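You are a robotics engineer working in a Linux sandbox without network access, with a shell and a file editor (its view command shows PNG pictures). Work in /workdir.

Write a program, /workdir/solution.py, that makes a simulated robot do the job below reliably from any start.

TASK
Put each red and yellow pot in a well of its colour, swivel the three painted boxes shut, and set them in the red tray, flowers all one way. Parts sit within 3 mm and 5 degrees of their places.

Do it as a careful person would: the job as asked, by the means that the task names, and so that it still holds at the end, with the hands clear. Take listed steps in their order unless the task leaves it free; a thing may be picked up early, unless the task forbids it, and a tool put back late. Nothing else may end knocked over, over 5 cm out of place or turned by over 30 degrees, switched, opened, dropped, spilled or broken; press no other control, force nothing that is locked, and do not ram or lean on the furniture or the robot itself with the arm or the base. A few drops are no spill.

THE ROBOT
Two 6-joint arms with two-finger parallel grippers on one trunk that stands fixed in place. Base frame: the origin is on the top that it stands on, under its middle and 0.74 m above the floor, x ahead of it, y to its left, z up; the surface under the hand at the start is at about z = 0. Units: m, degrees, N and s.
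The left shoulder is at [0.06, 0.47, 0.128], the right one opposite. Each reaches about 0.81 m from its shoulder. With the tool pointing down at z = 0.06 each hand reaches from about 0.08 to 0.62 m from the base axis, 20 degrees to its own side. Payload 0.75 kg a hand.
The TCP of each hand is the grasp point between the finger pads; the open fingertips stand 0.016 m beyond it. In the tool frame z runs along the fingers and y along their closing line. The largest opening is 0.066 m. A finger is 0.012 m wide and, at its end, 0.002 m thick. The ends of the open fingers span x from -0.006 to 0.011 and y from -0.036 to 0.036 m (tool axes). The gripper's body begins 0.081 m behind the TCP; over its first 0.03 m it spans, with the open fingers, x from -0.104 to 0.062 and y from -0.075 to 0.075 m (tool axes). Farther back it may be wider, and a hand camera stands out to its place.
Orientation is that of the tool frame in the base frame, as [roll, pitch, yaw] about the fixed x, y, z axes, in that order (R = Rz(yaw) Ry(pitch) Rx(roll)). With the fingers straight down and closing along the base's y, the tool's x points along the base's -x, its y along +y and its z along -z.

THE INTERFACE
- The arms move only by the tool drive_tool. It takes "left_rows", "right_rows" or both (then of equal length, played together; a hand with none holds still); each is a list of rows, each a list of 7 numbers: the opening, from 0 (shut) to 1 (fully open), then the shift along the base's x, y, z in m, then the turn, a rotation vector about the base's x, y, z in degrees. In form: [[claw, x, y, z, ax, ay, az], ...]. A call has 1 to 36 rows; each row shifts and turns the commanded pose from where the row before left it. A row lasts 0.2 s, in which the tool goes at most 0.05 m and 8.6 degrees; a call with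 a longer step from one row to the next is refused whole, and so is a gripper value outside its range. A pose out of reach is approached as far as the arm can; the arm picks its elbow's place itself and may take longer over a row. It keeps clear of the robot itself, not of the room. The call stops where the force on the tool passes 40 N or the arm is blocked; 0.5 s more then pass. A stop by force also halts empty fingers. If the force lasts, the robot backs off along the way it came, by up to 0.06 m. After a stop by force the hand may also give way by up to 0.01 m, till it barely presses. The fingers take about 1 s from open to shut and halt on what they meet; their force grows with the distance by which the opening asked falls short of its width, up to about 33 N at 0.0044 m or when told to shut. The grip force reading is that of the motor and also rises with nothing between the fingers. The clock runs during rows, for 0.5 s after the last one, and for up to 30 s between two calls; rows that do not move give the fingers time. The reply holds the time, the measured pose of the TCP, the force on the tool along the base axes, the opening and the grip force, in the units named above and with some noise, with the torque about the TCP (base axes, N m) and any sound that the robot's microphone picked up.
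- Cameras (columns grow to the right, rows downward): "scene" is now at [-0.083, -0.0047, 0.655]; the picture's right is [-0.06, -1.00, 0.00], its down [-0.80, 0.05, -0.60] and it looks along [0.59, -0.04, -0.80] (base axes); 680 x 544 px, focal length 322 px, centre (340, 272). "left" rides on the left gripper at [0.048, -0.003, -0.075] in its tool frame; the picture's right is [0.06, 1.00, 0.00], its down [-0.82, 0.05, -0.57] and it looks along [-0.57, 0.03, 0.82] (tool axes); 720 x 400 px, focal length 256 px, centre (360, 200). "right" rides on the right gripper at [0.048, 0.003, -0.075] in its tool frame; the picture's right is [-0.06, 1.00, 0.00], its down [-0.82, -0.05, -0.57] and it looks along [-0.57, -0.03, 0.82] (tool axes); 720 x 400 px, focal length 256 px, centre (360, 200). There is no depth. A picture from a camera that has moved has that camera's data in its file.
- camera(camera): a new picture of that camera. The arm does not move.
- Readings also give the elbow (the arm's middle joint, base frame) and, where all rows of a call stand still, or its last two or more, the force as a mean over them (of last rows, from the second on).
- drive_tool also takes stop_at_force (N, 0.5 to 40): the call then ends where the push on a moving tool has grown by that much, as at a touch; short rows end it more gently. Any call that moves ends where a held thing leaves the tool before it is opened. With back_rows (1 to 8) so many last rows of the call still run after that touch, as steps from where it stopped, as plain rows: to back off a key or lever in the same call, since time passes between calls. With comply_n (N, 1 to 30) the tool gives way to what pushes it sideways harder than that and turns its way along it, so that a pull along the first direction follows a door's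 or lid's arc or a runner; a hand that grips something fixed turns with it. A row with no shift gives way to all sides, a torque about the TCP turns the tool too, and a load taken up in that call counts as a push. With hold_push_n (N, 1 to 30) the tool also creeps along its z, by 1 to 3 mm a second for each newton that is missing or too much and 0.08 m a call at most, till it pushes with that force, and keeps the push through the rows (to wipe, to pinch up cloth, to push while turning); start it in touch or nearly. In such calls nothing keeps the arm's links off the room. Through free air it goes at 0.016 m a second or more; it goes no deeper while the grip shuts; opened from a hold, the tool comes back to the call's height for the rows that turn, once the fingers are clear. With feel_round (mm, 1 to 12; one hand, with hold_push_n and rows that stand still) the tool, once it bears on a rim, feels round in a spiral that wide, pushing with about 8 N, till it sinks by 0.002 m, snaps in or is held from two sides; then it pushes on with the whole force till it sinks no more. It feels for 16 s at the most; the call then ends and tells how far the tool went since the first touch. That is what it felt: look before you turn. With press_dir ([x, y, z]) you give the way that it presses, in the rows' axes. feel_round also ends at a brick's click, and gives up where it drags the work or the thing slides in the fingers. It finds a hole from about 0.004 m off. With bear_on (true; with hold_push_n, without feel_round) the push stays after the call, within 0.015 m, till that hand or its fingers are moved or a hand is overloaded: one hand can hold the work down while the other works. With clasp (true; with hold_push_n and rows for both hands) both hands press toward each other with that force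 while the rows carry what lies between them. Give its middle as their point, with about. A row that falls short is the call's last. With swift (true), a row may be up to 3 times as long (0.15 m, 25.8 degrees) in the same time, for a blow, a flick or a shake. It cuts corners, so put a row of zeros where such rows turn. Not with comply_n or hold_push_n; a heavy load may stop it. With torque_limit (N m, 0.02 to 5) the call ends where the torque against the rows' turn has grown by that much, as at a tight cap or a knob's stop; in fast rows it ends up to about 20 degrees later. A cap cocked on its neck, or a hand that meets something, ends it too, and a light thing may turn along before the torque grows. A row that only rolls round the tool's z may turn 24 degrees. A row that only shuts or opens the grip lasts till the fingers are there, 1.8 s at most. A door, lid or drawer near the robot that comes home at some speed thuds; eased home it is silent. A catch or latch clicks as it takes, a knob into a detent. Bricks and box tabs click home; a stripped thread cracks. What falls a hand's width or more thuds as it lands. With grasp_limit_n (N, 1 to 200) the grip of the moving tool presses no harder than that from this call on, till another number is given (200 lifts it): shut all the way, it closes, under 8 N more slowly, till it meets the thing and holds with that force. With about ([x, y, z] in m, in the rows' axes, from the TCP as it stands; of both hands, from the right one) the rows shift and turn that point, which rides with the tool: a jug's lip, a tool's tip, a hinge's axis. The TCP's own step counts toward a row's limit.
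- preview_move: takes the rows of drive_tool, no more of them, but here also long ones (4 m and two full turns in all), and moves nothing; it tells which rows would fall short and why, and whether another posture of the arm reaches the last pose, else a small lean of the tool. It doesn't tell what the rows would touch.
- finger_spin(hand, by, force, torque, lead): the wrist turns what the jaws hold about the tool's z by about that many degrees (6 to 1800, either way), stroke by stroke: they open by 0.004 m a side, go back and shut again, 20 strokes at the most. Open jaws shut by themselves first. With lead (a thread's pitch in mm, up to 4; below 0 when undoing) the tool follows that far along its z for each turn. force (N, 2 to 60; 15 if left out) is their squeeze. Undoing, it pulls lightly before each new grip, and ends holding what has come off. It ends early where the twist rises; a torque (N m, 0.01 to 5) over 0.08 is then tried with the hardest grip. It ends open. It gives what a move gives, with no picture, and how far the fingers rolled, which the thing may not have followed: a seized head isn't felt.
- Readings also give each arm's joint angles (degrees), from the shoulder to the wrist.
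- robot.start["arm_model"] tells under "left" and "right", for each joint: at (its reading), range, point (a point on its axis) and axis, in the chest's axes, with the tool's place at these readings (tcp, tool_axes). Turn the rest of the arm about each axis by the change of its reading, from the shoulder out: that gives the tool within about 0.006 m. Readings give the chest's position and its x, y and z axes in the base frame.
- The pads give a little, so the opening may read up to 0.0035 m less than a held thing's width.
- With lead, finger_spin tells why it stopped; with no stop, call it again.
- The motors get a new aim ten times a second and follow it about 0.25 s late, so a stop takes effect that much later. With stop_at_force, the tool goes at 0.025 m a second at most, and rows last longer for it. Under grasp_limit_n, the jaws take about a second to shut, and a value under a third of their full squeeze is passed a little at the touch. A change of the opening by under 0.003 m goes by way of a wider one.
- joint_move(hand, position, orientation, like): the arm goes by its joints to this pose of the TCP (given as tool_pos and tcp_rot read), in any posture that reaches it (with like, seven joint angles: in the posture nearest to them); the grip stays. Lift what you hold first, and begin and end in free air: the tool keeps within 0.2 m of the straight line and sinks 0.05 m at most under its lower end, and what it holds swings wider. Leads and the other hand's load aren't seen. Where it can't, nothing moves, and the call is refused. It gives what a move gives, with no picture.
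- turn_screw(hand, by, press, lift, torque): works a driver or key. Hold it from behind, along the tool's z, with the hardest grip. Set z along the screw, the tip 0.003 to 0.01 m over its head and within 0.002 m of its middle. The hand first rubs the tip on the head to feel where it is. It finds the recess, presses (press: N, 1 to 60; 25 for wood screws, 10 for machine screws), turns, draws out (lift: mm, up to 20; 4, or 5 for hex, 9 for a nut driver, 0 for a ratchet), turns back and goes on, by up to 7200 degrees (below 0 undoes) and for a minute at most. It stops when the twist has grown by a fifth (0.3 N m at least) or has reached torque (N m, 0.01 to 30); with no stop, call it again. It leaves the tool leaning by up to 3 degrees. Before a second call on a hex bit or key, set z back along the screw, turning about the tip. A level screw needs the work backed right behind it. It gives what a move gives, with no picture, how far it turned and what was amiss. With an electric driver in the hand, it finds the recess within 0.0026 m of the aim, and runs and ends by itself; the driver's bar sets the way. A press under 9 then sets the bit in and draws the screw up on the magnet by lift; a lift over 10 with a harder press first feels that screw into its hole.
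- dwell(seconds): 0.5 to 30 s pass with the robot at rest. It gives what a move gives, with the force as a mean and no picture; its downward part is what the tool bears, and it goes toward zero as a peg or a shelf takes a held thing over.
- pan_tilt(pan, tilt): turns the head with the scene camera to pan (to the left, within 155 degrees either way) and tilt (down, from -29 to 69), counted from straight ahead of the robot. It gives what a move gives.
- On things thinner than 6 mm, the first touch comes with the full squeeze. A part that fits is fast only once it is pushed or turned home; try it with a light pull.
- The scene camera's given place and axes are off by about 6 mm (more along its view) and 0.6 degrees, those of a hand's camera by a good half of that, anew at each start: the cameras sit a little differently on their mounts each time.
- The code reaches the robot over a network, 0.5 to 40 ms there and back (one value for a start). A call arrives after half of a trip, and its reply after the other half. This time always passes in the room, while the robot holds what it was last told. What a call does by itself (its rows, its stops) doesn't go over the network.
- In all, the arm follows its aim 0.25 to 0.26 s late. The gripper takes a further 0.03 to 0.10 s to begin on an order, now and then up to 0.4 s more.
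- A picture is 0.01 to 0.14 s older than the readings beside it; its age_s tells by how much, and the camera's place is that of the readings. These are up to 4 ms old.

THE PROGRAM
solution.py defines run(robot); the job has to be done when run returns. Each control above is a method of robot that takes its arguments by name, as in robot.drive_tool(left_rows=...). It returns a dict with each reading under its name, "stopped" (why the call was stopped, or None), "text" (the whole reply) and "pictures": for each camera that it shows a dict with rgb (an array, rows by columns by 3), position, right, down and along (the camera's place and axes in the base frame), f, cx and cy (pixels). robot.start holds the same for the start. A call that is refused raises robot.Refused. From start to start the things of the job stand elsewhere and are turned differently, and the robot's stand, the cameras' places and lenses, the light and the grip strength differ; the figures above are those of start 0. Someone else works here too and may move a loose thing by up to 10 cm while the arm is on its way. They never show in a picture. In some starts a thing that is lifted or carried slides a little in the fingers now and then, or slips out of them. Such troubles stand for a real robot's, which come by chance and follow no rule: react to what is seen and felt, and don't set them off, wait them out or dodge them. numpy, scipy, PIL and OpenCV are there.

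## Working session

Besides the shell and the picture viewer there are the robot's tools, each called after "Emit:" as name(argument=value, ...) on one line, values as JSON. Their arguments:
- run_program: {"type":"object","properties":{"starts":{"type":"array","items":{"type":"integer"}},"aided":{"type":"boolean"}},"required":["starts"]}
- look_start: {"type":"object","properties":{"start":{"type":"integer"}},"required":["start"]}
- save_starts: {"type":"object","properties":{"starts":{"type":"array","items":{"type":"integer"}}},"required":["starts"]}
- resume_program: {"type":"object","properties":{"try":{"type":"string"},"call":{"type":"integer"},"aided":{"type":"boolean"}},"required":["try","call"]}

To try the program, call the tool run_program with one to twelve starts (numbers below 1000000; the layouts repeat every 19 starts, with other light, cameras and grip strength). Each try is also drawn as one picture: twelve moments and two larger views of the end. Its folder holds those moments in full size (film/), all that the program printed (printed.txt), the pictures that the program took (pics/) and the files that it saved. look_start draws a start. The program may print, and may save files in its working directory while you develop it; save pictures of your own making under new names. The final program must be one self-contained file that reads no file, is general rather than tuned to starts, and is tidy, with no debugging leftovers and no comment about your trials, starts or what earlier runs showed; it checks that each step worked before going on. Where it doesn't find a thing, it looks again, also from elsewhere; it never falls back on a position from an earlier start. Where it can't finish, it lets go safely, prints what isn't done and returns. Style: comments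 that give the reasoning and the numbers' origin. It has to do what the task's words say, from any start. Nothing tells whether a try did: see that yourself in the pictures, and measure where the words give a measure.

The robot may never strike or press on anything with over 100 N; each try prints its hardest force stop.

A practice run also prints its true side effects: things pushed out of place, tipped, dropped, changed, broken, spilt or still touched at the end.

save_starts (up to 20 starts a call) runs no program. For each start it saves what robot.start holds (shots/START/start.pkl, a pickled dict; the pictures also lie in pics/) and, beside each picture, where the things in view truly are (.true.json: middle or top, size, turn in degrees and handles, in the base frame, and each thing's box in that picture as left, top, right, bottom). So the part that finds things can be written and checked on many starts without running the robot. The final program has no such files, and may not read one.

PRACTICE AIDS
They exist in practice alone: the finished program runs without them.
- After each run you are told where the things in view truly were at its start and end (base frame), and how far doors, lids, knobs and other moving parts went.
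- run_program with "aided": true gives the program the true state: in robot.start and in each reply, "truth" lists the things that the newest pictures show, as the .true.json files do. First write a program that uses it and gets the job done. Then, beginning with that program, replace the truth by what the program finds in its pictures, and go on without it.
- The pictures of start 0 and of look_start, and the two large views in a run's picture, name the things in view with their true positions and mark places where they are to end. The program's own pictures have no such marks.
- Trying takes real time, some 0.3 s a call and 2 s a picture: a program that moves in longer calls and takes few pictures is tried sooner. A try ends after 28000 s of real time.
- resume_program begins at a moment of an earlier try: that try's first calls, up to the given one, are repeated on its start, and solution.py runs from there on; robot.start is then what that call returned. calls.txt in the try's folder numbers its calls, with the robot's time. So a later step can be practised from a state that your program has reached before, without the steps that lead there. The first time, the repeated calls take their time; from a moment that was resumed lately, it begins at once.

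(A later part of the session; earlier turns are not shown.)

View /workdir/v/a.png

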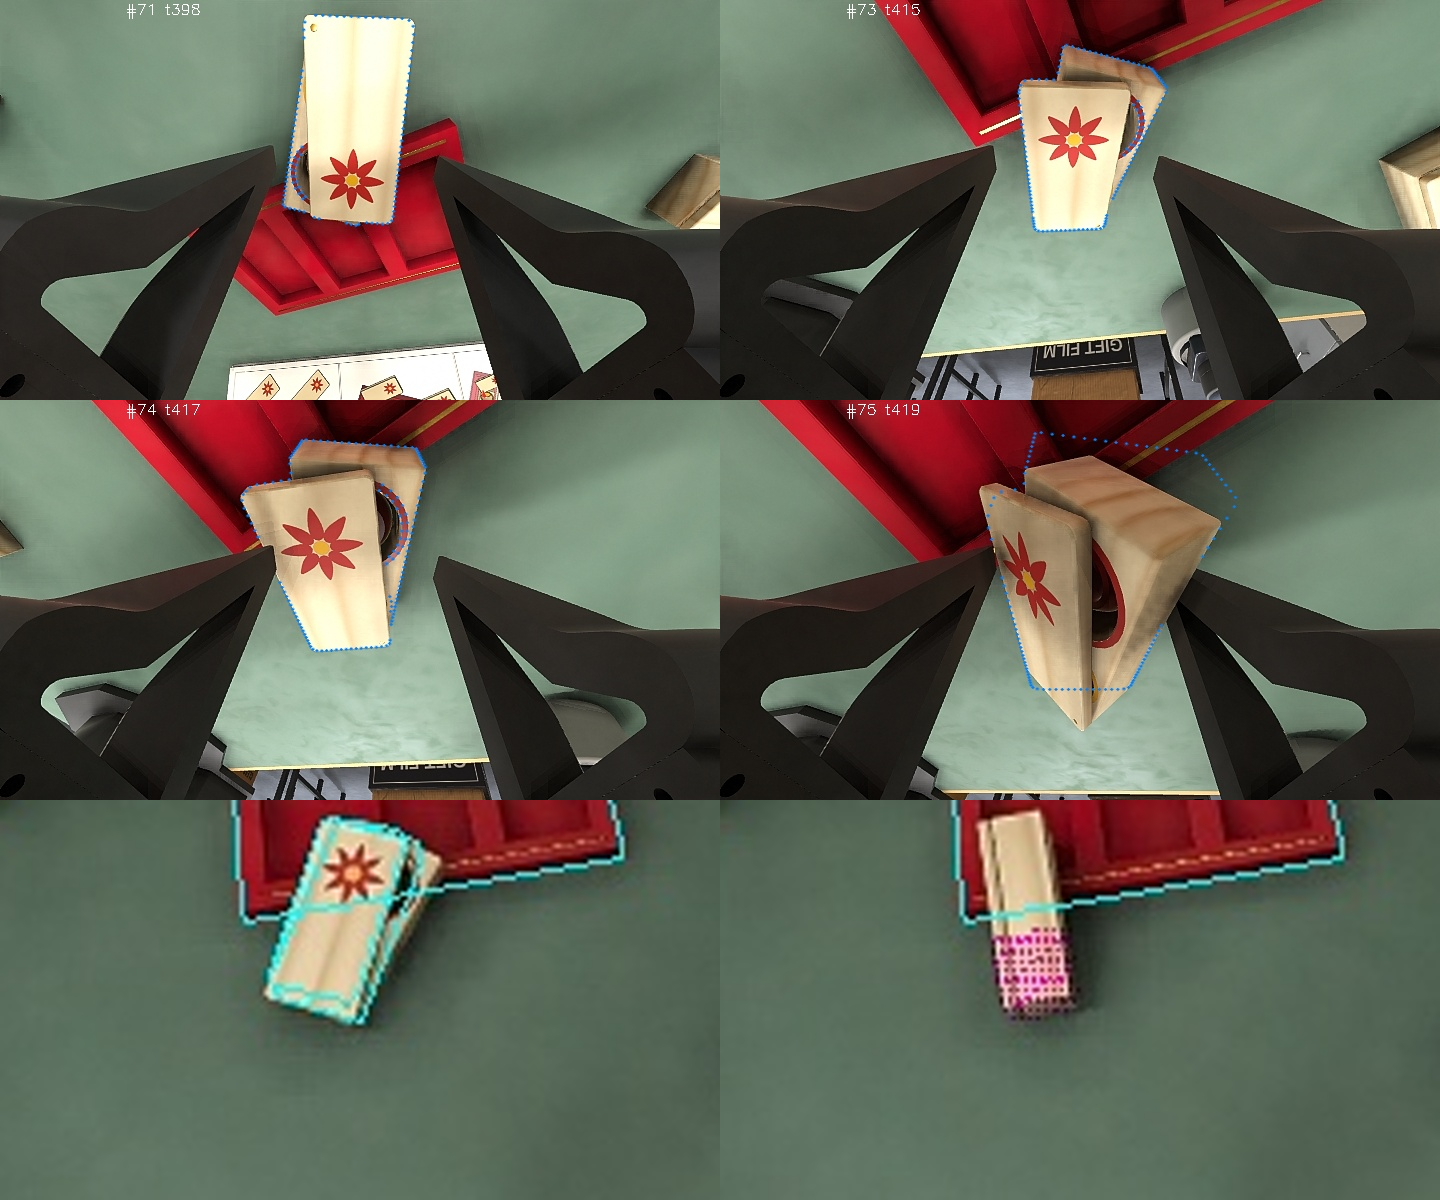

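```bash
cd /workdir/dev; cat plan.py
```

```text
# ---- Planning ----

HOVER = 0.06            # the first look is from this far above a grip, where a whole box is in view
SPARE = 0.018           # of the reach, since the scene camera misplaces things by up to 15 mm
SHUT = np.radians(2.0)  # a lid counts as shut within this; the task allows 5 degrees
YAWS = np.radians(np.arange(0, 360, 15))
# Where the closed fingers bear on an opened lid: 75 mm from the pivot, at the lid's middle height.
PUSH = np.array([0.030, BOX_HALF[1] + 0.007, 0.030])
DRAW = 0.075            # a box at the end of the reach is slid nearer by about so much
DRAW_OPENING = 0.034    # both fingers then bear on it, even at its narrow end


class Grip:
    """How a hand takes a thing: the point that its axis passes through, its yaw from the thing's, its lean,
    its opening on the way down, and its lean on letting go. Grips of one family carry the thing alike."""

    def __init__(self, point, yaw, lean, opening, cost, family, release=None):
        self.point, self.yaw, self.lean, self.opening = np.array(point), yaw, np.radians(lean), opening
        self.release = self.lean if release is None else np.radians(release)
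        self.cost, self.family = cost + 0.012 * abs(lean), family

    def pose(self, thing, lean=None):
        R = attitude(thing.yaw + self.yaw, self.lean if lean is None else lean)
        return thing.world(self.point) + 0.0035 * R[:, 2], R        # the pads reach past the point


# A pot is held round its belly, from any side. A box is held across its width, above the tray's rim
# and best a little toward the camera, which then sees the near end and the tray beyond it.
POT_GRIPS = [Grip((0, 0, POT_H / 2), yaw, lean, opening, cost, lean)
             for yaw in YAWS for lean in (0, 12, 24, 34) for opening, cost in ((0.048, 0.0), (0.041, 0.25))]
# To turn a pot, the hand leans both ways as far as its body stays 20 mm clear of the table. A lying pot
# rights itself from 30 degrees on, so a smaller lean will do where room is short.
INVERTED_GRIPS = [Grip((0, 0, POT_H / 2), yaw, lean, 0.048, 0.0, (yaw, lean), release)
                  for yaw in YAWS for lean, release in ((-35, 50), (46, -38))]
LYING_GRIPS = [Grip((0, 0, POT_R), yaw, lean, 0.052, cost, (yaw, lean), release)
               for yaw, lean, release, cost in ((0.0, -38, 46, 0.0), (0.0, -15, 46, 0.5),
                                                (np.pi, 50, -35, 0.0), (np.pi, 25, -35, 0.5))]
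BOX_GRIPS = [Grip((x * np.cos(yaw), 0, z), yaw, lean, opening, a + b + c, (yaw, lean))
             for yaw in (0.0, np.pi) for lean in (0, 10, -10, 20, -20, 32, -32)
             for x, a in ((-0.014, 0.0), (0.0, 0.1), (0.014, 0.15), (-0.028, 0.3))
             for z, b in ((0.0175, 0.0), (0.0235, 0.3)) for opening, c in ((0.063, 0.0), (0.056, 0.2))]


class Move:
    """An arm takes a thing to a target, which may be given relative to an anchor: a box or the tray."""

    def __init__(self, merit, arm, thing, grip, target, anchor):
        self.merit, self.arm, self.thing, self.grip, self.target, self.anchor = merit, arm, thing, grip, target, anchor


def push_path(box, yaw, lean):
    """Poses of the closed fingers, from beside the lid round its arc. The box turns along by
    about a seventh of the way, so the arc goes on beyond shut."""
    R = attitude(yaw, lean)
    angles = np.linspace(box.lid, -0.08 - 0.07 * box.lid, 4 + int(box.lid / 0.11))
    points = [swivel(PUSH + [0, 0.012, 0], box.lid)] + [swivel(PUSH, angle) for angle in angles]
    return [(box.world(point) + 0.008 * R[:, 2], R) for point in points]


def tipping_path(box, side, yaw):
    """Poses of the open hand, whose one finger bears on a toppled box's lid 9 mm under the top. It follows the arc
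    about the bottom's edge, so that the box does not slide, to well past the 34 degrees from which the box falls."""
    touch = np.array([0.0, side * LID_TOP, TOPPLED_TOP - 0.009])
    points = [touch + [0.0, side * 0.008, 0.0]] + [turn([side * a, 0, 0]) @ touch for a in np.radians(range(0, 60, 4))]
    return [(box.world(point - [0.0, side * (LID_TOP + FULL_OPENING) / 2, 0.0]), attitude(yaw)) for point in points]


def drawing_path(box, yaw, lean):
    """Poses of the hand that reaches over a box and draws it back by its far side. The slanting fingers
    meet the top edge while their ends are still 12 to 26 mm beyond it, so they come down 35 mm beyond."""
    out = rz(yaw)[:, 0]
    start = box.at + (np.abs(out @ rz(box.yaw))[:2] @ BOX_HALF + 0.035) * out + 0.014 * UP
    return [(start - way * out, attitude(yaw, lean)) for way in np.linspace(0.0, DRAW + 0.015, 19)]


def sweep(lid):
    """Points that a lid and the fingers behind it pass through in shutting."""
    rim = np.array([(0.052, -0.025), (0.052, 0.0), (0.052, 0.025), (0.0, 0.025), (0.03, 0.05)])
    rim = np.c_[rim, np.full(len(rim), BOX_TOP + 0.003)]
    return np.vstack([swivel(rim, angle) for angle in np.linspace(-0.3, lid, 3 + int(max(lid, 0) / 0.2))])


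class Planner:
    """Chooses the hand, grip and places that leave the most room."""

    def __init__(self, table, arms):
        self.table, self.arms = table, arms
        self.snags = []         # (arm, pose) where a step failed; a new try keeps away from them

    def merits(self, arm, poses, openings, blocks):
        """1 for a pose with room and reach to spare, less for tight ones, minus infinity for impossible ones."""
        tips, turns = np.array([p for p, _ in poses]), np.array([R for _, R in poses])
        yaws = np.arctan2(-turns[:, 0, 1], turns[:, 1, 1])
        twist = np.abs(wrap(yaws - arm.polar(tips)[0]))
        stretch = arm.stretch(tips + HOVER * UP, turns)
        possible = (stretch < STRETCH - SPARE) & (twist < 2.75)
        room = np.zeros(len(poses))
        if possible.any():
            hands = np.array([hand_points(opening) for opening in np.broadcast_to(openings, len(poses))[possible]])
            hands = tips[possible, None] + hands @ turns[possible].transpose(0, 2, 1)
            room[possible] = self.table.room(hands, blocks).min(1)
        merit = np.minimum(room / 0.014, 1.0) - 8 * np.maximum(stretch - 0.55, 0) - 0.04 * twist
        for other, (tip, R) in self.snags:
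            if other is arm:
                near = np.linalg.norm((tips - tip)[:, :2], axis=1) < 0.04
                merit -= 0.4 * (near & (np.abs(wrap(yaws - heading(R))) < 0.4))
        return np.where(room > 0.003, merit, -np.inf)

    @staticmethod
    def first_reachable(arm, merits, poses):
        """The best pose that the arm reaches with its wrist well bent, so that it gets there without flipping over."""
        for k in np.argsort(-merits)[:12]:
            if merits[k] == -np.inf:
                break
            angles = [arm.solve(pose) for pose in (poses[k], raised(poses[k], HOVER))]
            if all(q is not None and abs(q[3]) < 1.3 and q[4] > 0.35 for q in angles):
                return k
        return None

    def grips(self, arm, thing, grips=None):
        """The best grip of each family, with its merit."""
        grips = grips or (POT_GRIPS if thing.round else BOX_GRIPS)
        poses = [grip.pose(thing) for grip in grips]
        blocks = self.table.blocks([thing, self.table.tray] if thing.on_tray else [thing])
        merits = self.merits(arm, poses, [grip.opening for grip in grips], blocks) - [grip.cost for grip in grips]
        best = []
        for family in dict.fromkeys(grip.family for grip in grips):
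            k = self.first_reachable(arm, np.where([grip.family == family for grip in grips], merits, -np.inf), poses)
            if k is not None:
                best.append((merits[k], grips[k]))
        return best

    def roll_with(self, arm, grip, known, seen):
        """The jaws cannot square a box that is rolled by much, so the hand rolls with it as far as there is room."""
        axis, (tip, R) = rz(seen.yaw)[:, 0], grip.pose(seen)
        for share in (1.0, 0.5):
            roll = turn(share * (seen.tilt @ axis) * axis)
            poses = [(tip, roll @ R)]
            if self.first_reachable(arm, self.merits(arm, poses, grip.opening, self.table.blocks([known])), poses) == 0:
                return roll
        return np.eye(3)

    def move(self, arm, thing, grips, targets, anchor=None):
        """The best move to one of the targets, given as (cost, the thing as it shall stand), or None."""
        blocks = self.table.blocks([thing, anchor]) + (anchor.blocks()[1:] if anchor else [])
        best = None
        for merit, grip in sorted(grips, key=lambda pair: -pair[0]) if targets else []:
            if best and best.merit >= merit + 1:
                break
            poses = [grip.pose(target, grip.release) for _, target in targets]
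            merits = merit + self.merits(arm, poses, thing.width + 0.007, blocks) - [cost for cost, _ in targets]
            k = self.first_reachable(arm, merits, poses)
            if k is not None and (best is None or merits[k] > best.merit):
                best = Move(merits[k], arm, thing, grip, targets[k][1], anchor)
        return best

    def into_well(self, arm, pot, grips, box):
        """The pot's foot, which stands 5 mm out of the fingers, ends 2.5 mm down the well. The camera sees
        the box best along its length."""
        mouth = box.well(pot.colour, BOX_TOP - 0.0025)
        moves = []
        for merit, grip in grips:
            targets = [(0.15 * abs(np.sin(yaw)), pot.moved(mouth, box.yaw + yaw - grip.yaw)) for yaw in YAWS]
            moves.append(self.move(arm, pot, [(merit, grip)], targets, box))
        return best_of(moves)

    def into_box(self, arm, box, point, outward):
        """The best rotation in which the closed fingers reach a point in a well, or None. Their flat ends
        should lie along the outward direction, so that they span the pot's rim."""
        turns = list(itertools.product(YAWS, np.radians([0, 12, 24])))
        poses = [(point, attitude(yaw, lean)) for yaw, lean in turns]
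        merits = self.merits(arm, poses, 0.0, self.table.blocks([box]) + box.blocks()[1:])
        k = self.first_reachable(arm, merits - [lean + 0.4 * abs(np.sin(yaw - outward)) for yaw, lean in turns], poses)
        return None if k is None else poses[k][1]

    def into_pocket(self, arm, box, grips):
        """The middle pocket comes first, as on the leaflet; the first box sets the flowers' direction."""
        tray = self.table.tray
        placed = [other for other in self.table.boxes if other is not box and other.pocket is not None]
        yaws = [yaw for yaw in (tray.yaw, tray.yaw + np.pi)
                if all(np.cos(yaw - other.yaw) > 0 for other in placed if other.seated)]
        free = [index for index in range(3) if all(other.pocket != index for other in placed)]
        targets = [(0.0 if index == 1 else 0.3, box.moved(tray.pocket(index), yaw)) for index in free for yaw in yaws]
        return self.move(arm, box, grips, targets, tray)

    def free_places(self, thing, arms, near=None, wanted=0.05, vacate=False):
        """Free places for a thing within easy reach of these arms, as targets, the best first.
        Unless it is to vacate its present place, that counts as free too."""
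        blocks = self.table.blocks([] if vacate else [thing])
        low, high = (self.table.room(CELLS + z * UP, blocks) for z in (0.0, BOX_TOP + 0.003))
        spots = CELLS[::4, ::4].reshape(-1, 3)
        reach = np.array([arm.polar(spots)[1] for arm in arms])
        # Ahead of the shoulders and between them, where the parked arms hide nothing, and well in from the edge.
        good = (spots[:, 0] > 0.07) & (np.abs(spots[:, 1]) < SHOULDER[1]) & (self.table.inland[cell_of(spots)] > 0.08)
        good &= (reach.max(0) < 0.565) & (reach.min(0) > 0.2)
        spots, reach = spots[good], reach.max(0)[good]
        near = thing.at if near is None else near
        yaws = [0.0] if thing.round else thing.yaw + YAWS
        costs = []
        for yaw in yaws:
            room = low[cell_of(spots[:, None] + thing.skin() @ rz(yaw).T)].min(1)
            if thing.lid > 0.2:
                room = np.minimum(room, 0.012 + high[cell_of(spots[:, None] + sweep(thing.lid) @ rz(yaw).T)].min(1)
                                  + 1.0 * (not thing.filled[RED] or not thing.filled[YELLOW]))
            costs.append(np.where(room > 0.018, 25 * np.maximum(wanted - room, 0) + np.linalg.norm(spots - near, axis=1)
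                                  + 6 * np.maximum(reach - 0.51, 0) + 0.05 * abs(wrap(yaw - thing.yaw)), np.inf))
        costs, places = np.array(costs), []
        while len(places) < 40 and costs.min() < np.inf:
            row, k = np.unravel_index(costs.argmin(), costs.shape)
            places.append((costs[row, k], thing.moved(spots[k], yaws[row])))
            alike = np.abs(wrap(np.array(yaws) - yaws[row])) < 0.3
            costs[np.ix_(alike, np.linalg.norm(spots - spots[k], axis=1) < 0.025)] = np.inf
        return places

    def aside(self, thing, usable=lambda arm, place: True, **wishes):
        """A move to a free place that passes the test for some arm: the same one or, failing that, the other.
        With None for the place, the test tells whether that arm can use any place at all.
        The wishes are those of free_places."""
        grips = {arm: self.grips(arm, thing) for arm in self.arms}
        for hand_over in (False, True):
            moves = []
            for arm in (arm for arm in self.arms if grips[arm]):
                taker = self.arms[1 - self.arms.index(arm)] if hand_over else arm
                if not usable(taker, None):
                    continue
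                for cost, place in self.free_places(thing, {arm, taker}, **wishes):
                    turns = [(cost, place.moved(place.at, yaw)) for yaw in YAWS] if thing.round else [(cost, place)]
                    move = self.move(arm, thing, grips[arm], turns)
                    if move and self.supposing(thing, place, lambda: usable(taker, place)):
                        moves.append(move)
                        if sum(other.arm is arm for other in moves) >= 3:
                            break
            if moves:
                return best_of(moves)
        return None

    def turn_up(self, arm, pot):
        """A quarter turn that ends at a roomy place, where the next one can start."""
        grips = self.grips(arm, pot, LYING_GRIPS if pot.quarters == 1 else INVERTED_GRIPS)
        grips = sorted(grips, key=lambda pair: -pair[0])[:4]
        targets = [(cost, Pot(place.at, pot.colour, pot.quarters - 1, yaw))
                   for cost, place in self.free_places(pot, [arm], wanted=0.09)[:8] for yaw in YAWS] if grips else []
        return self.move(arm, pot, grips, targets)

    def look_down(self, thing, height):
        """The best (arm, pose) with the fingertips at this height from which a box or the tray lies across
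        the picture, above the fingers, or None."""
        options, across = [], np.sin if thing is self.table.tray else np.cos
        for arm in self.arms:
            bearing, radius = arm.polar(thing.at)
            tip = thing.at + height * UP - max(radius - 0.645 + height, 0.0) * rz(bearing)[:, 0]
            turns = [(yaw, lean) for yaw in thing.yaw + YAWS[::2] for lean in (0.0, 0.25)]
            back = 0.4 * (height - 0.085)       # the camera looks ahead past the fingertips
            poses = [(tip - (back + 0.06 * lean) * rz(yaw)[:, 0], attitude(yaw, lean)) for yaw, lean in turns]
            costs = [0.2 * abs(across(yaw - thing.yaw)) + lean for yaw, lean in turns]
            merits = self.merits(arm, poses, FULL_OPENING, self.table.blocks()) - costs
            k = self.first_reachable(arm, merits, poses)
            if k is not None:
                options.append((merits[k], arm, poses[k]))
        return max(options, key=lambda option: option[0])[1:] if options else None

    def look_at(self, spot):
        """The (arm, pose) from which most of a pot at this spot would show past the boxes, or None."""
        pot = ring(0.012, POT_H / 2, 8) + spot
        views = list(itertools.product(YAWS, (0.0, 0.06, 0.12, 0.17), (0.055, 0.08)))
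        poses = [(spot + z * UP - back * rz(yaw)[:, 0], attitude(yaw, 0.25 * (back > 0.1))) for yaw, back, z in views]
        options = []
        for arm in self.arms:
            rays = np.array([tip + R @ (arm.mount - TIP) for tip, R in poses])[:, None] - pot
            blocked = np.zeros(rays.shape[:2], bool)
            for z in (0.012, 0.019, BOX_TOP, 0.03, LID_TOP):
                crossings = (pot + rays * (z - POT_H / 2) / rays[..., 2:]) * [1, 1, 0]
                blocked |= gap_to([box.blocks()[int(z > BOX_TOP)] for box in self.table.boxes], crossings) < 0.002
            costs = 2 * blocked.mean(1) + [back for _, back, _ in views]
            merits = self.merits(arm, poses, FULL_OPENING, self.table.blocks()) - costs
            k = self.first_reachable(arm, merits, poses)
            if k is not None:
                options.append((merits[k], arm, poses[k]))
        return max(options, key=lambda option: option[0])[1:] if options else None

    def supposing(self, thing, place, question):
        """The answer to a question if the thing stood at that place."""
        things = self.table.pots if thing.round else self.table.boxes
        index = things.index(thing)
        things[index], place.pocket, place.on_tray = place, None, False
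        try:
            return question()
        finally:
            things[index] = thing

    def push(self, arm, box):
        """The best (merit, arm, yaw, lean) to push a lid shut with, or None."""
        blocks = self.table.blocks([box])
        if self.table.room(box.world(sweep(box.lid)), blocks).min() < 0.008:
            return None
        yaws, options = arm.polar(box.at)[0] + np.radians([0, 45, -45, 90, -90, 135, -135]), []
        for yaw, lean in itertools.product(yaws, np.radians([0, 15, 30])):
            path = push_path(box, yaw, lean)
            # The hand may sink by 5 mm as it pushes, and must not brush the tray then.
            poses = [raised(pose, -0.005) for pose in path[:1] + path[1::2] + path[-1:]]
            options.append((self.merits(arm, poses, 0.0, blocks).min() - 0.6 * lean, arm, yaw, lean, poses))
        for merit, arm, yaw, lean, poses in sorted(options, key=lambda option: -option[0])[:4]:
            if merit > -np.inf and all(arm.solve(pose) is not None for pose in poses):
                return merit, arm, yaw, lean
        return None

    def drawing(self, arm, box):
        """The best (merit, arm, yaw, lean) to draw a box toward this arm with, or None."""
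        blocks, options = self.table.blocks([box]), []
        for yaw, lean in itertools.product(box.yaw + YAWS[::6], np.radians([15, 25, 35])):
            gain, poses = np.cos(yaw - arm.polar(box.at)[0]), drawing_path(box, yaw, lean)[::6]
            trail = box.world(box.skin()) - np.linspace(0.015, DRAW, 5)[:, None, None] * rz(yaw)[:, 0]
            beside = self.merits(arm, poses[:1], DRAW_OPENING, box.blocks())[0] > -np.inf
            if gain > 0.5 and beside and self.table.room(trail, blocks).min() > 0.01:
                merit = self.merits(arm, poses, DRAW_OPENING, blocks).min() + gain - 0.3 * lean
                if merit > -np.inf and all(arm.solve(pose) is not None for pose in poses):
                    options.append((merit, arm, yaw, lean))
        return max(options, key=lambda option: option[0], default=None)

    def tipping(self, arm, box):
        """The best (merit, arm, yaw) to tip a toppled box over with, or None. On which side it has its lid
        shows only from close by, so it needs room to fall both ways."""
        blocks, options = self.table.blocks([box]), []
        landings = [along(rectangle(TOPPLED_HALF + [0.0, out], 0.0), 0.016)[0] for out in (0.02, TOPPLED_TOP)]
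        if self.table.room(box.world(np.vstack(landings)), blocks).min() < 0.008:
            return None
        for yaw in (box.yaw, box.yaw + np.pi):
            poses = [pose for side in (-1, 1) for pose in tipping_path(box, side, yaw)[::5]]
            merit = self.merits(arm, poses, FULL_OPENING, blocks).min()
            if merit > -np.inf and all(arm.solve(pose) is not None for pose in poses):
                options.append((merit, arm, yaw))
        return max(options, key=lambda option: option[0], default=None)


def best_of(moves):
    return max(filter(None, moves), key=lambda move: move.merit, default=None)
```

```bash
cd /workdir/dev; cat arm.py
```

```text
# ---- The arms ----

DOWN = np.diag([-1.0, 1.0, -1.0])       # the tool pointing down, its camera looking toward +x
FULL_OPENING = 0.066
HAND_LENGTH = 0.216                     # from the fingertips back to the wrist's centre, in the arm model
STRETCH = 0.606                         # from the shoulder to the wrist with the elbow straight, likewise

# A joint stays put until its aim is this far away: its friction over its stiffness, as the readings show it.
PLAY = np.radians([0.28, 0.52, 0.45, 0.12, 0.12, 0.22])
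# Gravity bends the joints by so much for each metre that the wrist stands out from the shoulder, likewise.
DROOP = np.radians([0.0, 2.9, 0.7, 0.0, -0.8, 0.0])
# What the calibrated arm model leaves open of the hand's height and tilts: 0.7 mm and a third of a degree.
SCATTER = np.diag([0.0007, 0.006, 0.006]) ** 2
# Far from where it was calibrated, the model may be off by some 4 mm more in height.
NEW_POSTURE = np.diag(0.004 ** 2 * (np.arange(12) == 8))


class Trouble(Exception):
    """A step did not work out; the caller lets go safely and looks at the table afresh."""


def attitude(yaw, lean=0.0):
    """Tool rotation: the camera looks toward yaw, and the fingers lean that way from the vertical."""
    return rz(yaw) @ turn([0.0, -lean, 0.0]) @ DOWN


def heading(R):
    """The yaw of a hand or a thing, read from its y axis, which stays level when a hand leans."""
    return np.arctan2(-R[0, 1], R[1, 1])


def raised(pose, by):
    return pose[0] + by * UP, pose[1]


class Arm:
    """One arm. Its poses are (point between the fingertips, tool rotation), corrected by what the camera taught."""

    def __init__(self, robot, side):
        self.robot, self.side = robot, side
        self.sign = 1.0 if side == "left" else -1.0
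        self.chain = Chain(robot.start["arm_model"][side], np.array(robot.start["chest position"]))
        self.read(robot.start)
        self.claw = self.opening
        # The hand starts out commanded straight down, and hangs a little below that.
        p, R = self.chain.forward(self.q)
        self.aim = self.chain.inverse(p + 0.004 * UP, attitude(heading(R)) if R[2, 2] < -0.998 else R, self.q)
        self.sag = self.aim - self.q + self.droop(self.q)       # how far the joints rest from their aim, droop aside
        self.forget()
        view = View(robot.start["pictures"][side])
        self.optics = view.axes @ R
        self.mount = locate_mount(view, R.T @ (view.place - p), self.optics, self.opening)
        self.load, self.hold = None, None       # the thing held, and its (R, t) from the fingertips in the tool's axes
        self.parked, self.adrift = False, False

    def forget(self):
        """Start afresh with what the hand's camera is to teach."""
        self.calibrated, self.setbacks = False, 0
        # Unknown errors of the readings: six joint zeros, then a shift and a turn in the tool's frame.
        # The task gives their effect: some millimetres and 2 to 6 degrees at the fingertips.
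        self.error = np.zeros(12)
        self.doubt = np.diag(np.r_[np.radians([0.6, 0.6, 0.6, 2.5, 2.5, 3.0]), [0.002] * 3, [0.007] * 3] ** 2)
        # The arm's base turn and shift against the scene camera's map, which is itself off by 6 mm and 0.6 degrees.
        self.shift, self.map_doubt = np.zeros(3), np.diag([0.025, 0.008, 0.008]) ** 2

    def read(self, reply):
        """The tool's pose is read more finely than the joints, so they are worked out from it."""
        rough = np.radians(np.array(reply[self.side + "_joint angles"])[[0, 1, 3, 4, 5, 6]])
        R = Rotation.from_euler("xyz", reply[self.side + "_tcp_rot"], degrees=True).as_matrix()
        q = self.chain.inverse(np.array(reply[self.side + "_tool_pos"]), R, rough)
        self.q = rough if q is None else q
        self.opening = reply[self.side + "_opening"]

    def pose(self):
        p, R = self.chain.forward(self.q + self.error[:6])
        return p + R @ (TIP + self.error[6:9]) + self.shift, R @ turn(self.error[9:])

    def solve(self, pose, near=None):
        """Joint readings for a pose, or None if it lies beyond the joints' ranges."""
        R = pose[1] @ turn(-self.error[9:])
        if near is None:
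            bearing = self.polar(pose[0])[0]
            near = np.array([-self.sign * bearing, 0.3, 1.5, 0.0, 1.3, self.sign * wrap(heading(R) - bearing)])
        q = self.chain.inverse(pose[0] - self.shift - R @ (TIP + self.error[6:9]), R, near + self.error[:6])
        if q is None:
            return None
        q = q - self.error[:6]
        margin = np.radians([3, 3, 7, 3, 3, 3])         # a nearly straight elbow cannot be steered finely
        inside = ((q > self.chain.range[:, 0] + margin) & (q < self.chain.range[:, 1] - margin)).all()
        return q if inside and q[4] > 0.2 else None     # a straight wrist would have to flip over

    def angles(self, poses):
        """Joint readings along a way that starts where the arm is, or None."""
        angles = [self.q]
        for pose in poses:
            angles.append(self.solve(pose, angles[-1]))
            if angles[-1] is None:
                return None
        return angles[1:]

    def polar(self, point):
        """Bearing and distance from the shoulder, seen from above."""
        d = point[..., :2] - self.chain.shoulder[:2]
        return np.arctan2(d[..., 1], d[..., 0]), np.linalg.norm(d, axis=-1)

    def stretch(self, tips, turns):
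        """Distance from the shoulder to the wrist for these poses."""
        return np.linalg.norm(tips - self.shift - HAND_LENGTH * turns[..., 2] - self.chain.shoulder, axis=-1)

    def above(self, pose, height):
        """The pose raised, and drawn in toward the shoulder if it would else stretch the arm to its limit."""
        tip, R = raised(pose, height)
        return tip - max(self.stretch(tip, R) - STRETCH + 0.008, 0.0) * rz(self.polar(tip)[0])[:, 0], R

    def droop(self, q):
        p, R = self.chain.forward(q)
        return DROOP * self.polar(p + (TIP_Z - HAND_LENGTH) * R[:, 2])[1]

    def aim_for(self, q):
        """The aim under which the joints come to rest at q."""
        return q + self.sag - self.droop(q)

    def line(self, a, b, pace, bow=(0.0, 0.0)):
        """Poses from a to b, one for each row, easing in and out. The way runs round the shoulder (its middle
        shifted in bearing and radius by bow), and the wrist turns the way that its range allows."""
        ends = []
        for p, R in (a, b):
            bearing, radius = self.polar(p)
            yaw = bearing + wrap(heading(R) - bearing)
            ends.append(np.r_[bearing, radius, p[2], yaw, rotvec(rz(-yaw) @ R @ DOWN)])
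        change = ends[1] - ends[0]
        span = np.abs(change[:3]) + np.pi * np.abs(np.r_[bow, 0.0])
        length = np.linalg.norm(span * [max(ends[0][1], ends[1][1]), 1.0, 1.0])
        count = int(np.ceil(1.3 * max(length / pace, np.linalg.norm(change[3:]) / 0.135, 0.01)))
        even, poses = np.arange(1, count + 1) / count, []
        for s in even - 0.28 * np.sin(2 * np.pi * even) / (2 * np.pi):
            bearing, radius, z, yaw, *tilt = ends[0] + s * change
            bearing, radius = (bearing, radius) + np.sin(np.pi * s) * np.array(bow)
            flat = self.chain.shoulder[:2] + radius * np.array([np.cos(bearing), np.sin(bearing)])
            poses.append((np.r_[flat, z], rz(yaw) @ turn(tilt) @ DOWN))
        return poses

    def rows(self, aims):
        """drive_tool rows that lead the joints' aim through these angles; a row allows 0.05 m and 8.6 degrees."""
        rows, (p, R) = [], self.chain.forward(self.aim)
        for aim in aims:
            p2, R2 = self.chain.forward(aim)
            shift, spin = p2 - p, np.degrees(rotvec(R2 @ R.T))
            parts = int(max(np.linalg.norm(shift) / 0.049, np.linalg.norm(spin) / 8.5)) + 1
            rows += [[float(v) for v in np.r_[min(self.claw / FULL_OPENING, 1.0), shift / parts, spin / parts]]] * parts
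            p, R = p2, R2
        self.aim = aims[-1]
        return rows

    def send(self, rows):
        """Play the rows; raises Trouble if the arm is stopped or loses its load."""
        self.parked = False
        rows = dev_sabotage(self, rows)  # DEV
        for first in range(0, len(rows), 36):
            reply = self.robot.drive_tool(**{self.side + "_rows": rows[first:first + 36]})
            self.read(reply)
            stop = reply["stopped"] or ("out of reach" if "out of reach" in reply["text"] else None)
            if stop:
                self.aim, self.adrift = self.aim_for(self.q), True      # the command has ended somewhere near the arm
                log("STOP", self.side, reply["text"][:400].replace("\n", " | "), self.opening)  # DEV
            if self.load and (stop or self.opening < 0.02):
                self.read(self.robot.dwell(seconds=1.0))        # time for empty fingers to shut
                if not self.holding():
                    load, self.load = self.load, None
                    raise Trouble("the %s slipped out of the %s hand" % (load.name, self.side))
            if stop:
                raise Trouble("the %s arm was stopped: %s" % (self.side, stop))

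    def regain_aim(self):
        """Rows only shift the command, so after a stop it is known roughly. A move by the joints sets it anew."""
        self.adrift, (p, R) = False, self.chain.forward(self.aim)
        angles = Rotation.from_matrix(R).as_euler("xyz", degrees=True)
        posture = np.insert(np.degrees(self.q), 2, 0.0)
        self.read(self.robot.joint_move(hand=self.side, position=p.tolist(), orientation=angles.tolist(),
                                        like=posture.tolist()))
        self.sag = self.aim - self.q + self.droop(self.q)
        log("regained", np.degrees(self.sag))  # DEV

    def holding(self):
        """The pads give by up to 3.5 mm; a wider reading means that the thing sits askew."""
        return -0.006 < self.opening - self.load.width < 0.003

    def jaws(self, opening):
        self.claw = opening
        self.send(self.rows([self.aim]))

    def drive(self, poses, free=True):
        """Go through the poses. Every joint's aim leads by its play, and is centred again at the end,
        so that the arm does not creep. A free move also shows how far the joints sag."""
        angles, aims, last, lead = self.angles(poses), [], self.q, np.zeros(6)
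        if angles is None:
            raise Trouble("the %s arm cannot reach a pose" % self.side)
        for q in angles:
            moved = np.abs(q - last) > np.radians(0.04)
            lead = np.where(moved, PLAY * np.sign(q - last), lead)
            last = np.where(moved, q, last)
            aims.append(self.aim_for(last) + lead)
        far = np.abs(last - self.q).max() > 0.2
        self.send(self.rows(aims + [aims[-1], aims[-1] - lead]))
        log("  drive %d" % len(poses), (self.pose()[0] - poses[-1][0]) * 1000, np.degrees(last - self.q), "sag", np.degrees(self.sag))  # DEV
        if free:
            # After a long way the miss is mostly a change of sag; after a short one it is mostly chance.
            self.sag = self.sag + (0.8 if far else 0.35) * np.clip(last - self.q, -0.03, 0.03)

    def go(self, pose, pace=0.02, free=True):
        self.drive(self.line(self.pose(), pose, pace), free)

    def trim(self, pose, tolerance):
        """Bring the fingertips within the tolerance of a pose close by. The big joints jump by 2 mm
        once they move at all, so the last millimetres are made by tilting the wrist."""
        for _ in range(4):
            tip, R = self.pose()
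            miss, twist = pose[0] - tip, wrap(heading(pose[1]) - heading(R))
            miss[:2] += self.slope()[:2] * miss[2]       # as it will be after a dip to that height
            tilt = np.linalg.norm(rotvec(rz(twist) @ R @ pose[1].T))
            if abs(miss[2]) > 0.0022 or np.linalg.norm(miss[:2]) > 0.0035 or tilt > 0.025:
                self.go(pose, 0.008)
                if miss[2] < -0.006 and self.pose()[0][2] > tip[2] + 0.3 * miss[2]:     # it rests on something
                    break
            elif max(np.linalg.norm(miss[:2]), abs(twist) * BOX_HALF[0]) > tolerance:
                lever = HAND_LENGTH * R[:, 2]
                swing = np.cross(lever, miss * [1, 1, 0]) / HAND_LENGTH ** 2
                self.drive([(tip + np.cross(swing, lever), rz(twist) @ turn(swing) @ R)])
            else:
                break

    def slope(self):
        """The fingertips' way per metre of descent if the shoulder alone moves."""
        way = np.cross(self.chain.jacobian(self.q + self.error[:6])[3:, 1], self.pose()[0] - self.chain.shoulder)
        return way / -way[2]

    def dip(self, z):
        """Down to this height by the shoulder alone. A straight line strays by 2 mm, as the joints break loose
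        one after another; the arc of one joint keeps true, unless a jerk shakes the wrist loose. So the arm
        first rests for four rows, and then sinks by half a millimetre a row."""
        step = (z - self.pose()[0][2]) / self.chain.jacobian(self.q + self.error[:6])[2, 1]
        goal = self.aim_for(self.q)[1] + np.sign(step) * PLAY[1] + step
        aims = np.tile(self.aim, (25, 1))
        aims[:, 1] += (goal - self.aim[1]) * np.clip(np.arange(-3, 22) / 20, 0.0, 1.0)
        before = self.q  # DEV
        self.send(self.rows(aims))
        log("dip", np.degrees(self.q - before), "%.1f" % np.degrees(step))  # DEV

    def points(self):
        """The outside of the hand and of what it holds, from the fingertips in the tool's axes."""
        points = hand_points(max(self.opening, self.claw))
        if self.load:
            points = np.vstack([points, self.load.skin() @ self.hold[0].T + self.hold[1]])
        return points

    def see(self):
        """A picture with the fingers and their load blanked out. It also shows how the load sits."""
        tip, R = self.pose()
        picture = self.robot.camera(camera=self.side)["pictures"][self.side]
        view = View(picture, tip + R @ (self.mount - TIP), self.optics @ R.T)
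        dev_picture(self, view, picture)  # DEV
        for side in (-1, 1):
            view.hide(view.pixel((finger_outline(self.opening, side) - self.mount) @ self.optics.T), 4)
        if self.load:
            self.follow_load(view)
            for solid in self.load.solids():
                pixels = view.pixel((solid @ self.hold[0].T + self.hold[1] + TIP - self.mount) @ self.optics.T)
                view.hide(pixels[hull(pixels)], 3)
        return view

    def follow_load(self, view):
        """A held thing can slide along the pads and pivot between them, but hardly move otherwise."""
        def held(x):
            return turn(x[3:6]) @ self.hold[0], turn(x[3:6]) @ self.hold[1] + x[:3]

        def pose(x):
            R, t = held(x)
            return self.optics @ R, self.optics @ (t + TIP - self.mount), x[6]

        guess = np.r_[np.zeros(6), self.load.lid]
        spread = np.diag([0.004, 0.0008, 0.004, 0.06 if self.load.round else 0.012, 0.12, 0.01, 0.02]) ** 2
        # The wide search finds a load that has slid, but may also catch on the painted ring behind a pot.
        fits = [Fit(view, self.load.edges, pose, guess, spread, wide + (6, 4, 2.5, 2)) for wide in ((), (24, 16, 10))]
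        fit = max(fits, key=lambda fit: fit.merit - fit.surprise)
        dev_fit("hold " + self.load.name, view, self.load.edges, pose, fit, fit.x * [1000, 1000, 1000, 57.3, 57.3, 57.3, 57.3])  # DEV
        if fit.share > 0.4:
            self.hold, self.load.lid = held(fit.x), fit.x[6]

    def measure(self, view, guesses, level, again=False):
        """The thing as this picture shows it near the best of the guesses, or None. If it stands level, its size
        and slant in the picture also tell the hand's true height and tilt, which refines the arm's errors.
        When it is seen again, a few edges will do, and what they leave open stays as it was guessed."""
        tip, R = self.pose()
        effect = np.c_[self.chain.jacobian(self.q + self.error[:6]), block_diag(R, R)][2:5]

        def pose(x, thing):
            """x holds the thing's x, y, yaw and lid, then the errors of the hand's height and tilts.
            If the thing may lean, these stand for its own height and tilts, the other way round."""
            correction, pivot = turn([x[5], x[6], 0.0]), tip if level else thing.at
            axes = view.axes @ correction.T
            place = pivot + x[4] * UP + correction @ (view.place - pivot)
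            return axes @ rz(x[2]), axes @ (np.r_[x[:2], thing.at[2]] - place), x[3]

        def attempt(thing, doubt):
            expected = effect @ doubt @ effect.T + SCATTER if level else np.diag([0.008, 0.12, 0.12]) ** 2
            spread = block_diag(np.diag([0.008, 0.008, thing.yaw_spread, 0.06]) ** 2, expected)
            guess = np.r_[thing.at[:2], thing.yaw, thing.lid, 0.0, -thing.tilt[:2]]
            fit = Fit(view, thing.edges, functools.partial(pose, thing=thing), guess, spread, (12, 8, 5, 3, 2))
            # What is less likely has to fit clearly better. A thing seen again is expected within about 2 mm.
            handicap = thing.handicap + 0.12 * fit.sought * (doubt is not self.doubt)
            handicap += again * np.sum((fit.x[:2] - guesses[0].at[:2]) ** 2) / 0.002 ** 2
            return fit.merit - handicap, fit, thing, doubt, expected

        attempts = [attempt(thing, self.doubt) for thing in guesses]
        # Only a first look may doubt the hand's height; the few edges of a later one would fit a wrong height too.
        if level and not again and max(fit.share for _, fit, *_ in attempts[:2]) < 0.88:
            attempts += [attempt(thing, self.doubt + NEW_POSTURE) for thing in guesses]
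        _, fit, thing, doubt, expected = max(attempts, key=lambda entry: entry[0])
        # If only parallel edges have caught, the thing may lie anywhere along them: seek the edges that run across.
        variances, ways = np.linalg.eigh(fit.covariance[:2, :2])
        if not again and fit.found and variances[1] > 0.004 ** 2:
            places = [np.r_[fit.x[:2] + step * ways[:, 1], thing.at[2]] for step in np.arange(-0.024, 0.025, 0.004)]
            slid = [attempt(thing.moved(place, *fit.x[2:4]), doubt) for place in places]
            attempts += [entry for entry in slid if np.trace(entry[1].covariance[:2, :2]) < 0.0015 ** 2]
            _, fit, thing, doubt, expected = max(attempts, key=lambda entry: entry[0])
            log("  slid")  # DEV
        dev_fit(thing.name + "-Q" * getattr(thing, "quarters", 0) + "-L" * (doubt is not self.doubt), view, thing.edges, functools.partial(pose, thing=thing), fit, np.r_[fit.x * [1000, 1000, 57.3, 57.3, 1000, 57.3, 57.3], np.sqrt(np.diag(fit.covariance))[:3] * [1000, 1000, 57.3]])  # DEV
        # A calibrated arm is never 15 mm off in height; such a fit has taken the thing for something else.
        mistaken = level and self.calibrated and abs(fit.x[4]) > 0.015
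        if mistaken or fit.share < thing.least_share or fit.found < (8 if again else 15):
            return None
        # A Kalman step on the arm's errors. The larger the correction, the better the fit has to be.
        if level and not thing.round and fit.found >= 25 and fit.share > 0.65 + 20 * abs(fit.x[4]):
            gain = doubt @ effect.T @ np.linalg.inv(expected)
            self.error = self.error + gain @ fit.x[4:]
            self.doubt = doubt - gain @ (expected - fit.covariance[4:, 4:]) @ gain.T
            self.relocate(view)
        turned, at, lid = fit.pose
        seen = thing.moved(view.place + view.axes.T @ at, heading(view.axes.T @ turned), lid)
        seen.turn, seen.share = view.axes.T @ turned, fit.share
        if not level:
            seen.tilt = -np.r_[fit.x[5:], 0.0]
        return seen

    def relocate(self, view):
        """Give the view the camera's place according to what is now known of the arm."""
        tip, R = self.pose()
        view.place, view.axes = tip + R @ (self.mount - TIP), self.optics @ R.T

    def register(self, view, seen, known):
        """Draw the arm's idea of the table toward the scene camera's, by a thing that both have seen,
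        so that obstacles are where the map has them. Returns the thing seen, in the new terms."""
        effect = np.c_[np.cross(self.chain.axes[0], seen.at - self.chain.shoulder)[:2], np.eye(2)]
        self.map_doubt = self.map_doubt + np.diag([0.0, 0.002, 0.002]) ** 2     # the two maps differ in scale too
        expected, miss = effect @ self.map_doubt @ effect.T + np.eye(2) * 0.0025 ** 2, (known.at - seen.at)[:2]
        if miss @ np.linalg.solve(expected, miss) > 3.5 ** 2:                    # it has been moved meanwhile
            return seen
        gain = self.map_doubt @ effect.T @ np.linalg.inv(expected)
        change, place, axes = gain @ miss, view.place, view.axes
        self.error[0] += change[0]
        self.shift[:2] += change[1:]
        self.map_doubt = self.map_doubt - gain @ effect @ self.map_doubt
        self.relocate(view)
        swing = view.axes.T @ axes
        seen.at, seen.turn = view.place + swing @ (seen.at - place), swing @ seen.turn
        seen.yaw = heading(seen.turn)
        return seen
```

```bash
cd /workdir/runs; grep -h "STEP\|TROUBLE\|SURVEY" 041_start4028/log.txt | awk '$1>330' | cut -c1-200 | head -50
```

```text
  344 SURVEY #64 cpu 54 b(416,-301,-112,l0RYS|1.00 1.00) b(251,172,-147,l0RYS|1.00 0.96) b(468,280,-68,l0RYS|1.00 0.97) t(318,-79,-28|0.00 0.00)
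  344 STEP seat right box (416,-301)->(318,-79) merit 1.91 grip x14 z18 yaw 180 lean 0 open 63
  363 TROUBLE the box slipped out of the right hand 
  368 SURVEY #68 cpu 57 b(251,172,-147,l0RYS|1.00 0.97) b(469,280,-68,l0RYS|1.00 0.97) b(386,-147,143,l0RYS|0.88 0.69) t(318,-78,-28|0.00 0.00)
  368 STEP seat right box (386,-147)->(318,-78) merit 1.87 grip x14 z18 yaw 180 lean 0 open 63
  389 TROUBLE the box slipped out of the right hand 
  395 SURVEY #72 cpu 61 b(251,172,-147,l0RYS|1.00 0.97) b(468,280,-68,l0RYS|1.00 0.94) b(353,-75,-21,l0RYS|0.83 0.61) t(318,-78,-28|0.00 0.00)
  395 STEP seat right box (353,-75)->(285,-138) merit 1.59 grip x-14 z18 yaw 0 lean 0 open 63
  402 TROUBLE a lid does not stand as expected 
  408 SURVEY #74 cpu 66 b(251,172,-147,l0RYS|1.00 0.97) b(468,280,-68,l0RYS|1.00 0.94) b(349,-93,-43,l21RY|0.88 0.85) t(318,-78,-28|0.00 0.00)
  408 STEP carry_aside left box (349,-93)->(180,32) merit 1.37 grip x-14 z18 yaw 0 lean 32 open 63
  423 TROUBLE the box is not where it was 
  430 SURVEY #78 cpu 78 b(251,172,-147,l0RYS|1.00 0.97) b(468,280,-68,l0RYS|1.00 0.97) b(341,-114,-43,l23RY|0.82 0.44) t(318,-78,-28|0.00 0.00)
  430 STEP carry_aside right box (341,-114)->(420,-272) merit 1.61 grip x0 z18 yaw 0 lean 0 open 63
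  445 TROUBLE the box has been turned 
  450 SURVEY #80 cpu 84 b(251,172,-147,l0RYS|1.00 0.97) b(468,280,-68,l0RYS|1.00 0.95) b(341,-112,-41,l21RY|0.84 0.49) t(318,-78,-28|0.00 0.00)
  450 STEP calibrate right
  468 SURVEY #83 cpu 95 b(251,172,-147,l0RYS|1.00 0.97) b(469,280,-68,l0RYS|1.00 0.96) b(341,-114,-42,l23RY|0.82 0.43) t(318,-78,-28|0.00 0.00)
  468 STEP carry_aside right box (341,-114)->(420,-224) merit 1.42 grip x28 z18 yaw 180 lean 0 open 63
  484 TROUBLE the box has been turned 
  491 SURVEY #85 cpu 109 b(251,172,-147,l0RYS|1.00 0.95) b(468,280,-68,l0RYS|1.00 0.95) b(341,-115,-43,l23RY|0.82 0.44) t(318,-78,-28|0.00 0.00)
  491 STEP carry_aside right box (341,-115)->(420,-272) merit 1.21 grip x0 z18 yaw 0 lean 0 open 63
  507 TROUBLE the box has been turned 
  512 SURVEY #87 cpu 120 b(251,172,-147,l0RYS|1.00 0.95) b(468,280,-68,l0RYS|1.00 0.95) b(340,-115,-44,l24RY|0.81 0.44) t(318,-78,-28|0.00 0.00)
  512 STEP carry_aside right box (340,-115)->(420,-208) merit 1.19 grip x-14 z18 yaw 180 lean 0 open 63
  528 TROUBLE the box has been turned 
  535 SURVEY #89 cpu 124 b(251,172,-147,l0RYS|1.00 0.98) b(468,280,-68,l0RYS|1.00 0.97) b(341,-112,-41,l21RY|0.83 0.45) t(318,-78,-28|0.00 0.00)
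  535 STEP carry_aside right box (341,-112)->(420,-224) merit 1.01 grip x28 z18 yaw 180 lean 0 open 63
  543 TROUBLE the box has been turned 
  551 SURVEY #91 cpu 129 b(251,172,-147,l0RYS|1.00 0.97) b(468,280,-68,l0RYS|1.00 0.97) b(341,-113,-42,l22RY|0.82 0.45) t(318,-78,-28|0.00 0.00)
  551 STEP calibrate right
  568 SURVEY #94 cpu 141 b(251,172,-147,l0RYS|1.00 0.96) b(468,280,-68,l0RYS|1.00 0.95) b(340,-116,-45,l25RY|0.81 0.46) t(318,-78,-28|0.00 0.00)
  568 STEP carry_aside left box (340,-116)->(164,0) merit 0.99 grip x14 z18 yaw 0 lean 32 open 63
  585 TROUBLE the box has been turned 
  592 SURVEY #96 cpu 146 b(251,172,-147,l0RYS|1.00 0.97) b(469,280,-68,l0RYS|1.00 0.96) b(341,-112,-40,l20RY|0.83 0.47) t(318,-78,-28|0.00 0.00)
  592 STEP carry_aside left box (341,-112)->(180,32) merit 1.00 grip x-14 z18 yaw 180 lean -32 open 63
  633 SURVEY #101 cpu 152 b(251,172,-147,l0RYS|1.00 0.96) b(469,280,-68,l0RYS|1.00 0.96) b(174,41,-38,l1RY|1.00 0.85) t(318,-78,-28|0.00 0.00)
  633 STEP shut [173.8  40.8] left -1.31 0.0
  647 SURVEY #103 cpu 156 b(251,172,-147,l0RYS|1.00 0.97) b(468,280,-68,l0RYS|1.00 0.92) b(174,41,-38,l0RYS|1.00 0.85) t(318,-78,-28|0.00 0.00)
  647 STEP seat right box (174,41)->(285,-138) merit 1.59 grip x14 z18 yaw 180 lean 0 open 63
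  700 SURVEY #112 cpu 162 b(286,-138,152,l0RYS|1.00 0.85) b(251,172,-147,l0RYS|1.00 0.97) b(469,280,-68,l0RYS|1.00 0.97) t(318,-78,-28|0.00 0.00)
  700 STEP look_over right 
  712 SURVEY #114 cpu 165 b(286,-138,152,l0RYST|1.00 0.85) b(251,172,-147,l0RYS|1.00 0.95) b(469,280,-68,l0RYS|1.00 0.97) t(318,-78,-28|0.00 0.00)
  712 STEP seat left box (251,172)->(351,-18) merit 1.48 grip x14 z18 yaw 180 lean 10 open 63
  730 TROUBLE the box slipped out of the left hand 
  736 SURVEY #118 cpu 168 b(286,-137,152,l0RYST|1.00 0.85) b(468,280,-68,l0RYS|1.00 0.98) b(326,18,160,l0RYS|0.93 0.96) t(318,-78,-28|0.00 0.00)
  736 STEP look_over right 
  747 SURVEY #120 cpu 170 b(286,-137,152,l0RYST|1.00 0.85) b(469,280,-68,l0RYS|1.00 0.97) b(326,18,160,l0RYS|0.93 0.97) t(318,-78,-28|0.00 0.00)
  747 STEP seat right box (326,18)->(351,-18) merit 1.27 grip x14 z18 yaw 180 lean 0 open 63
  785 SURVEY #127 cpu 173 b(287,-134,151,l0RYST|1.00 0.85) b(353,-15,151,l0RYS|0.93 0.97) b(469,280,-68,l0RYS|1.00 0.97) t(320,-75,-29|0.00 0.00)
```

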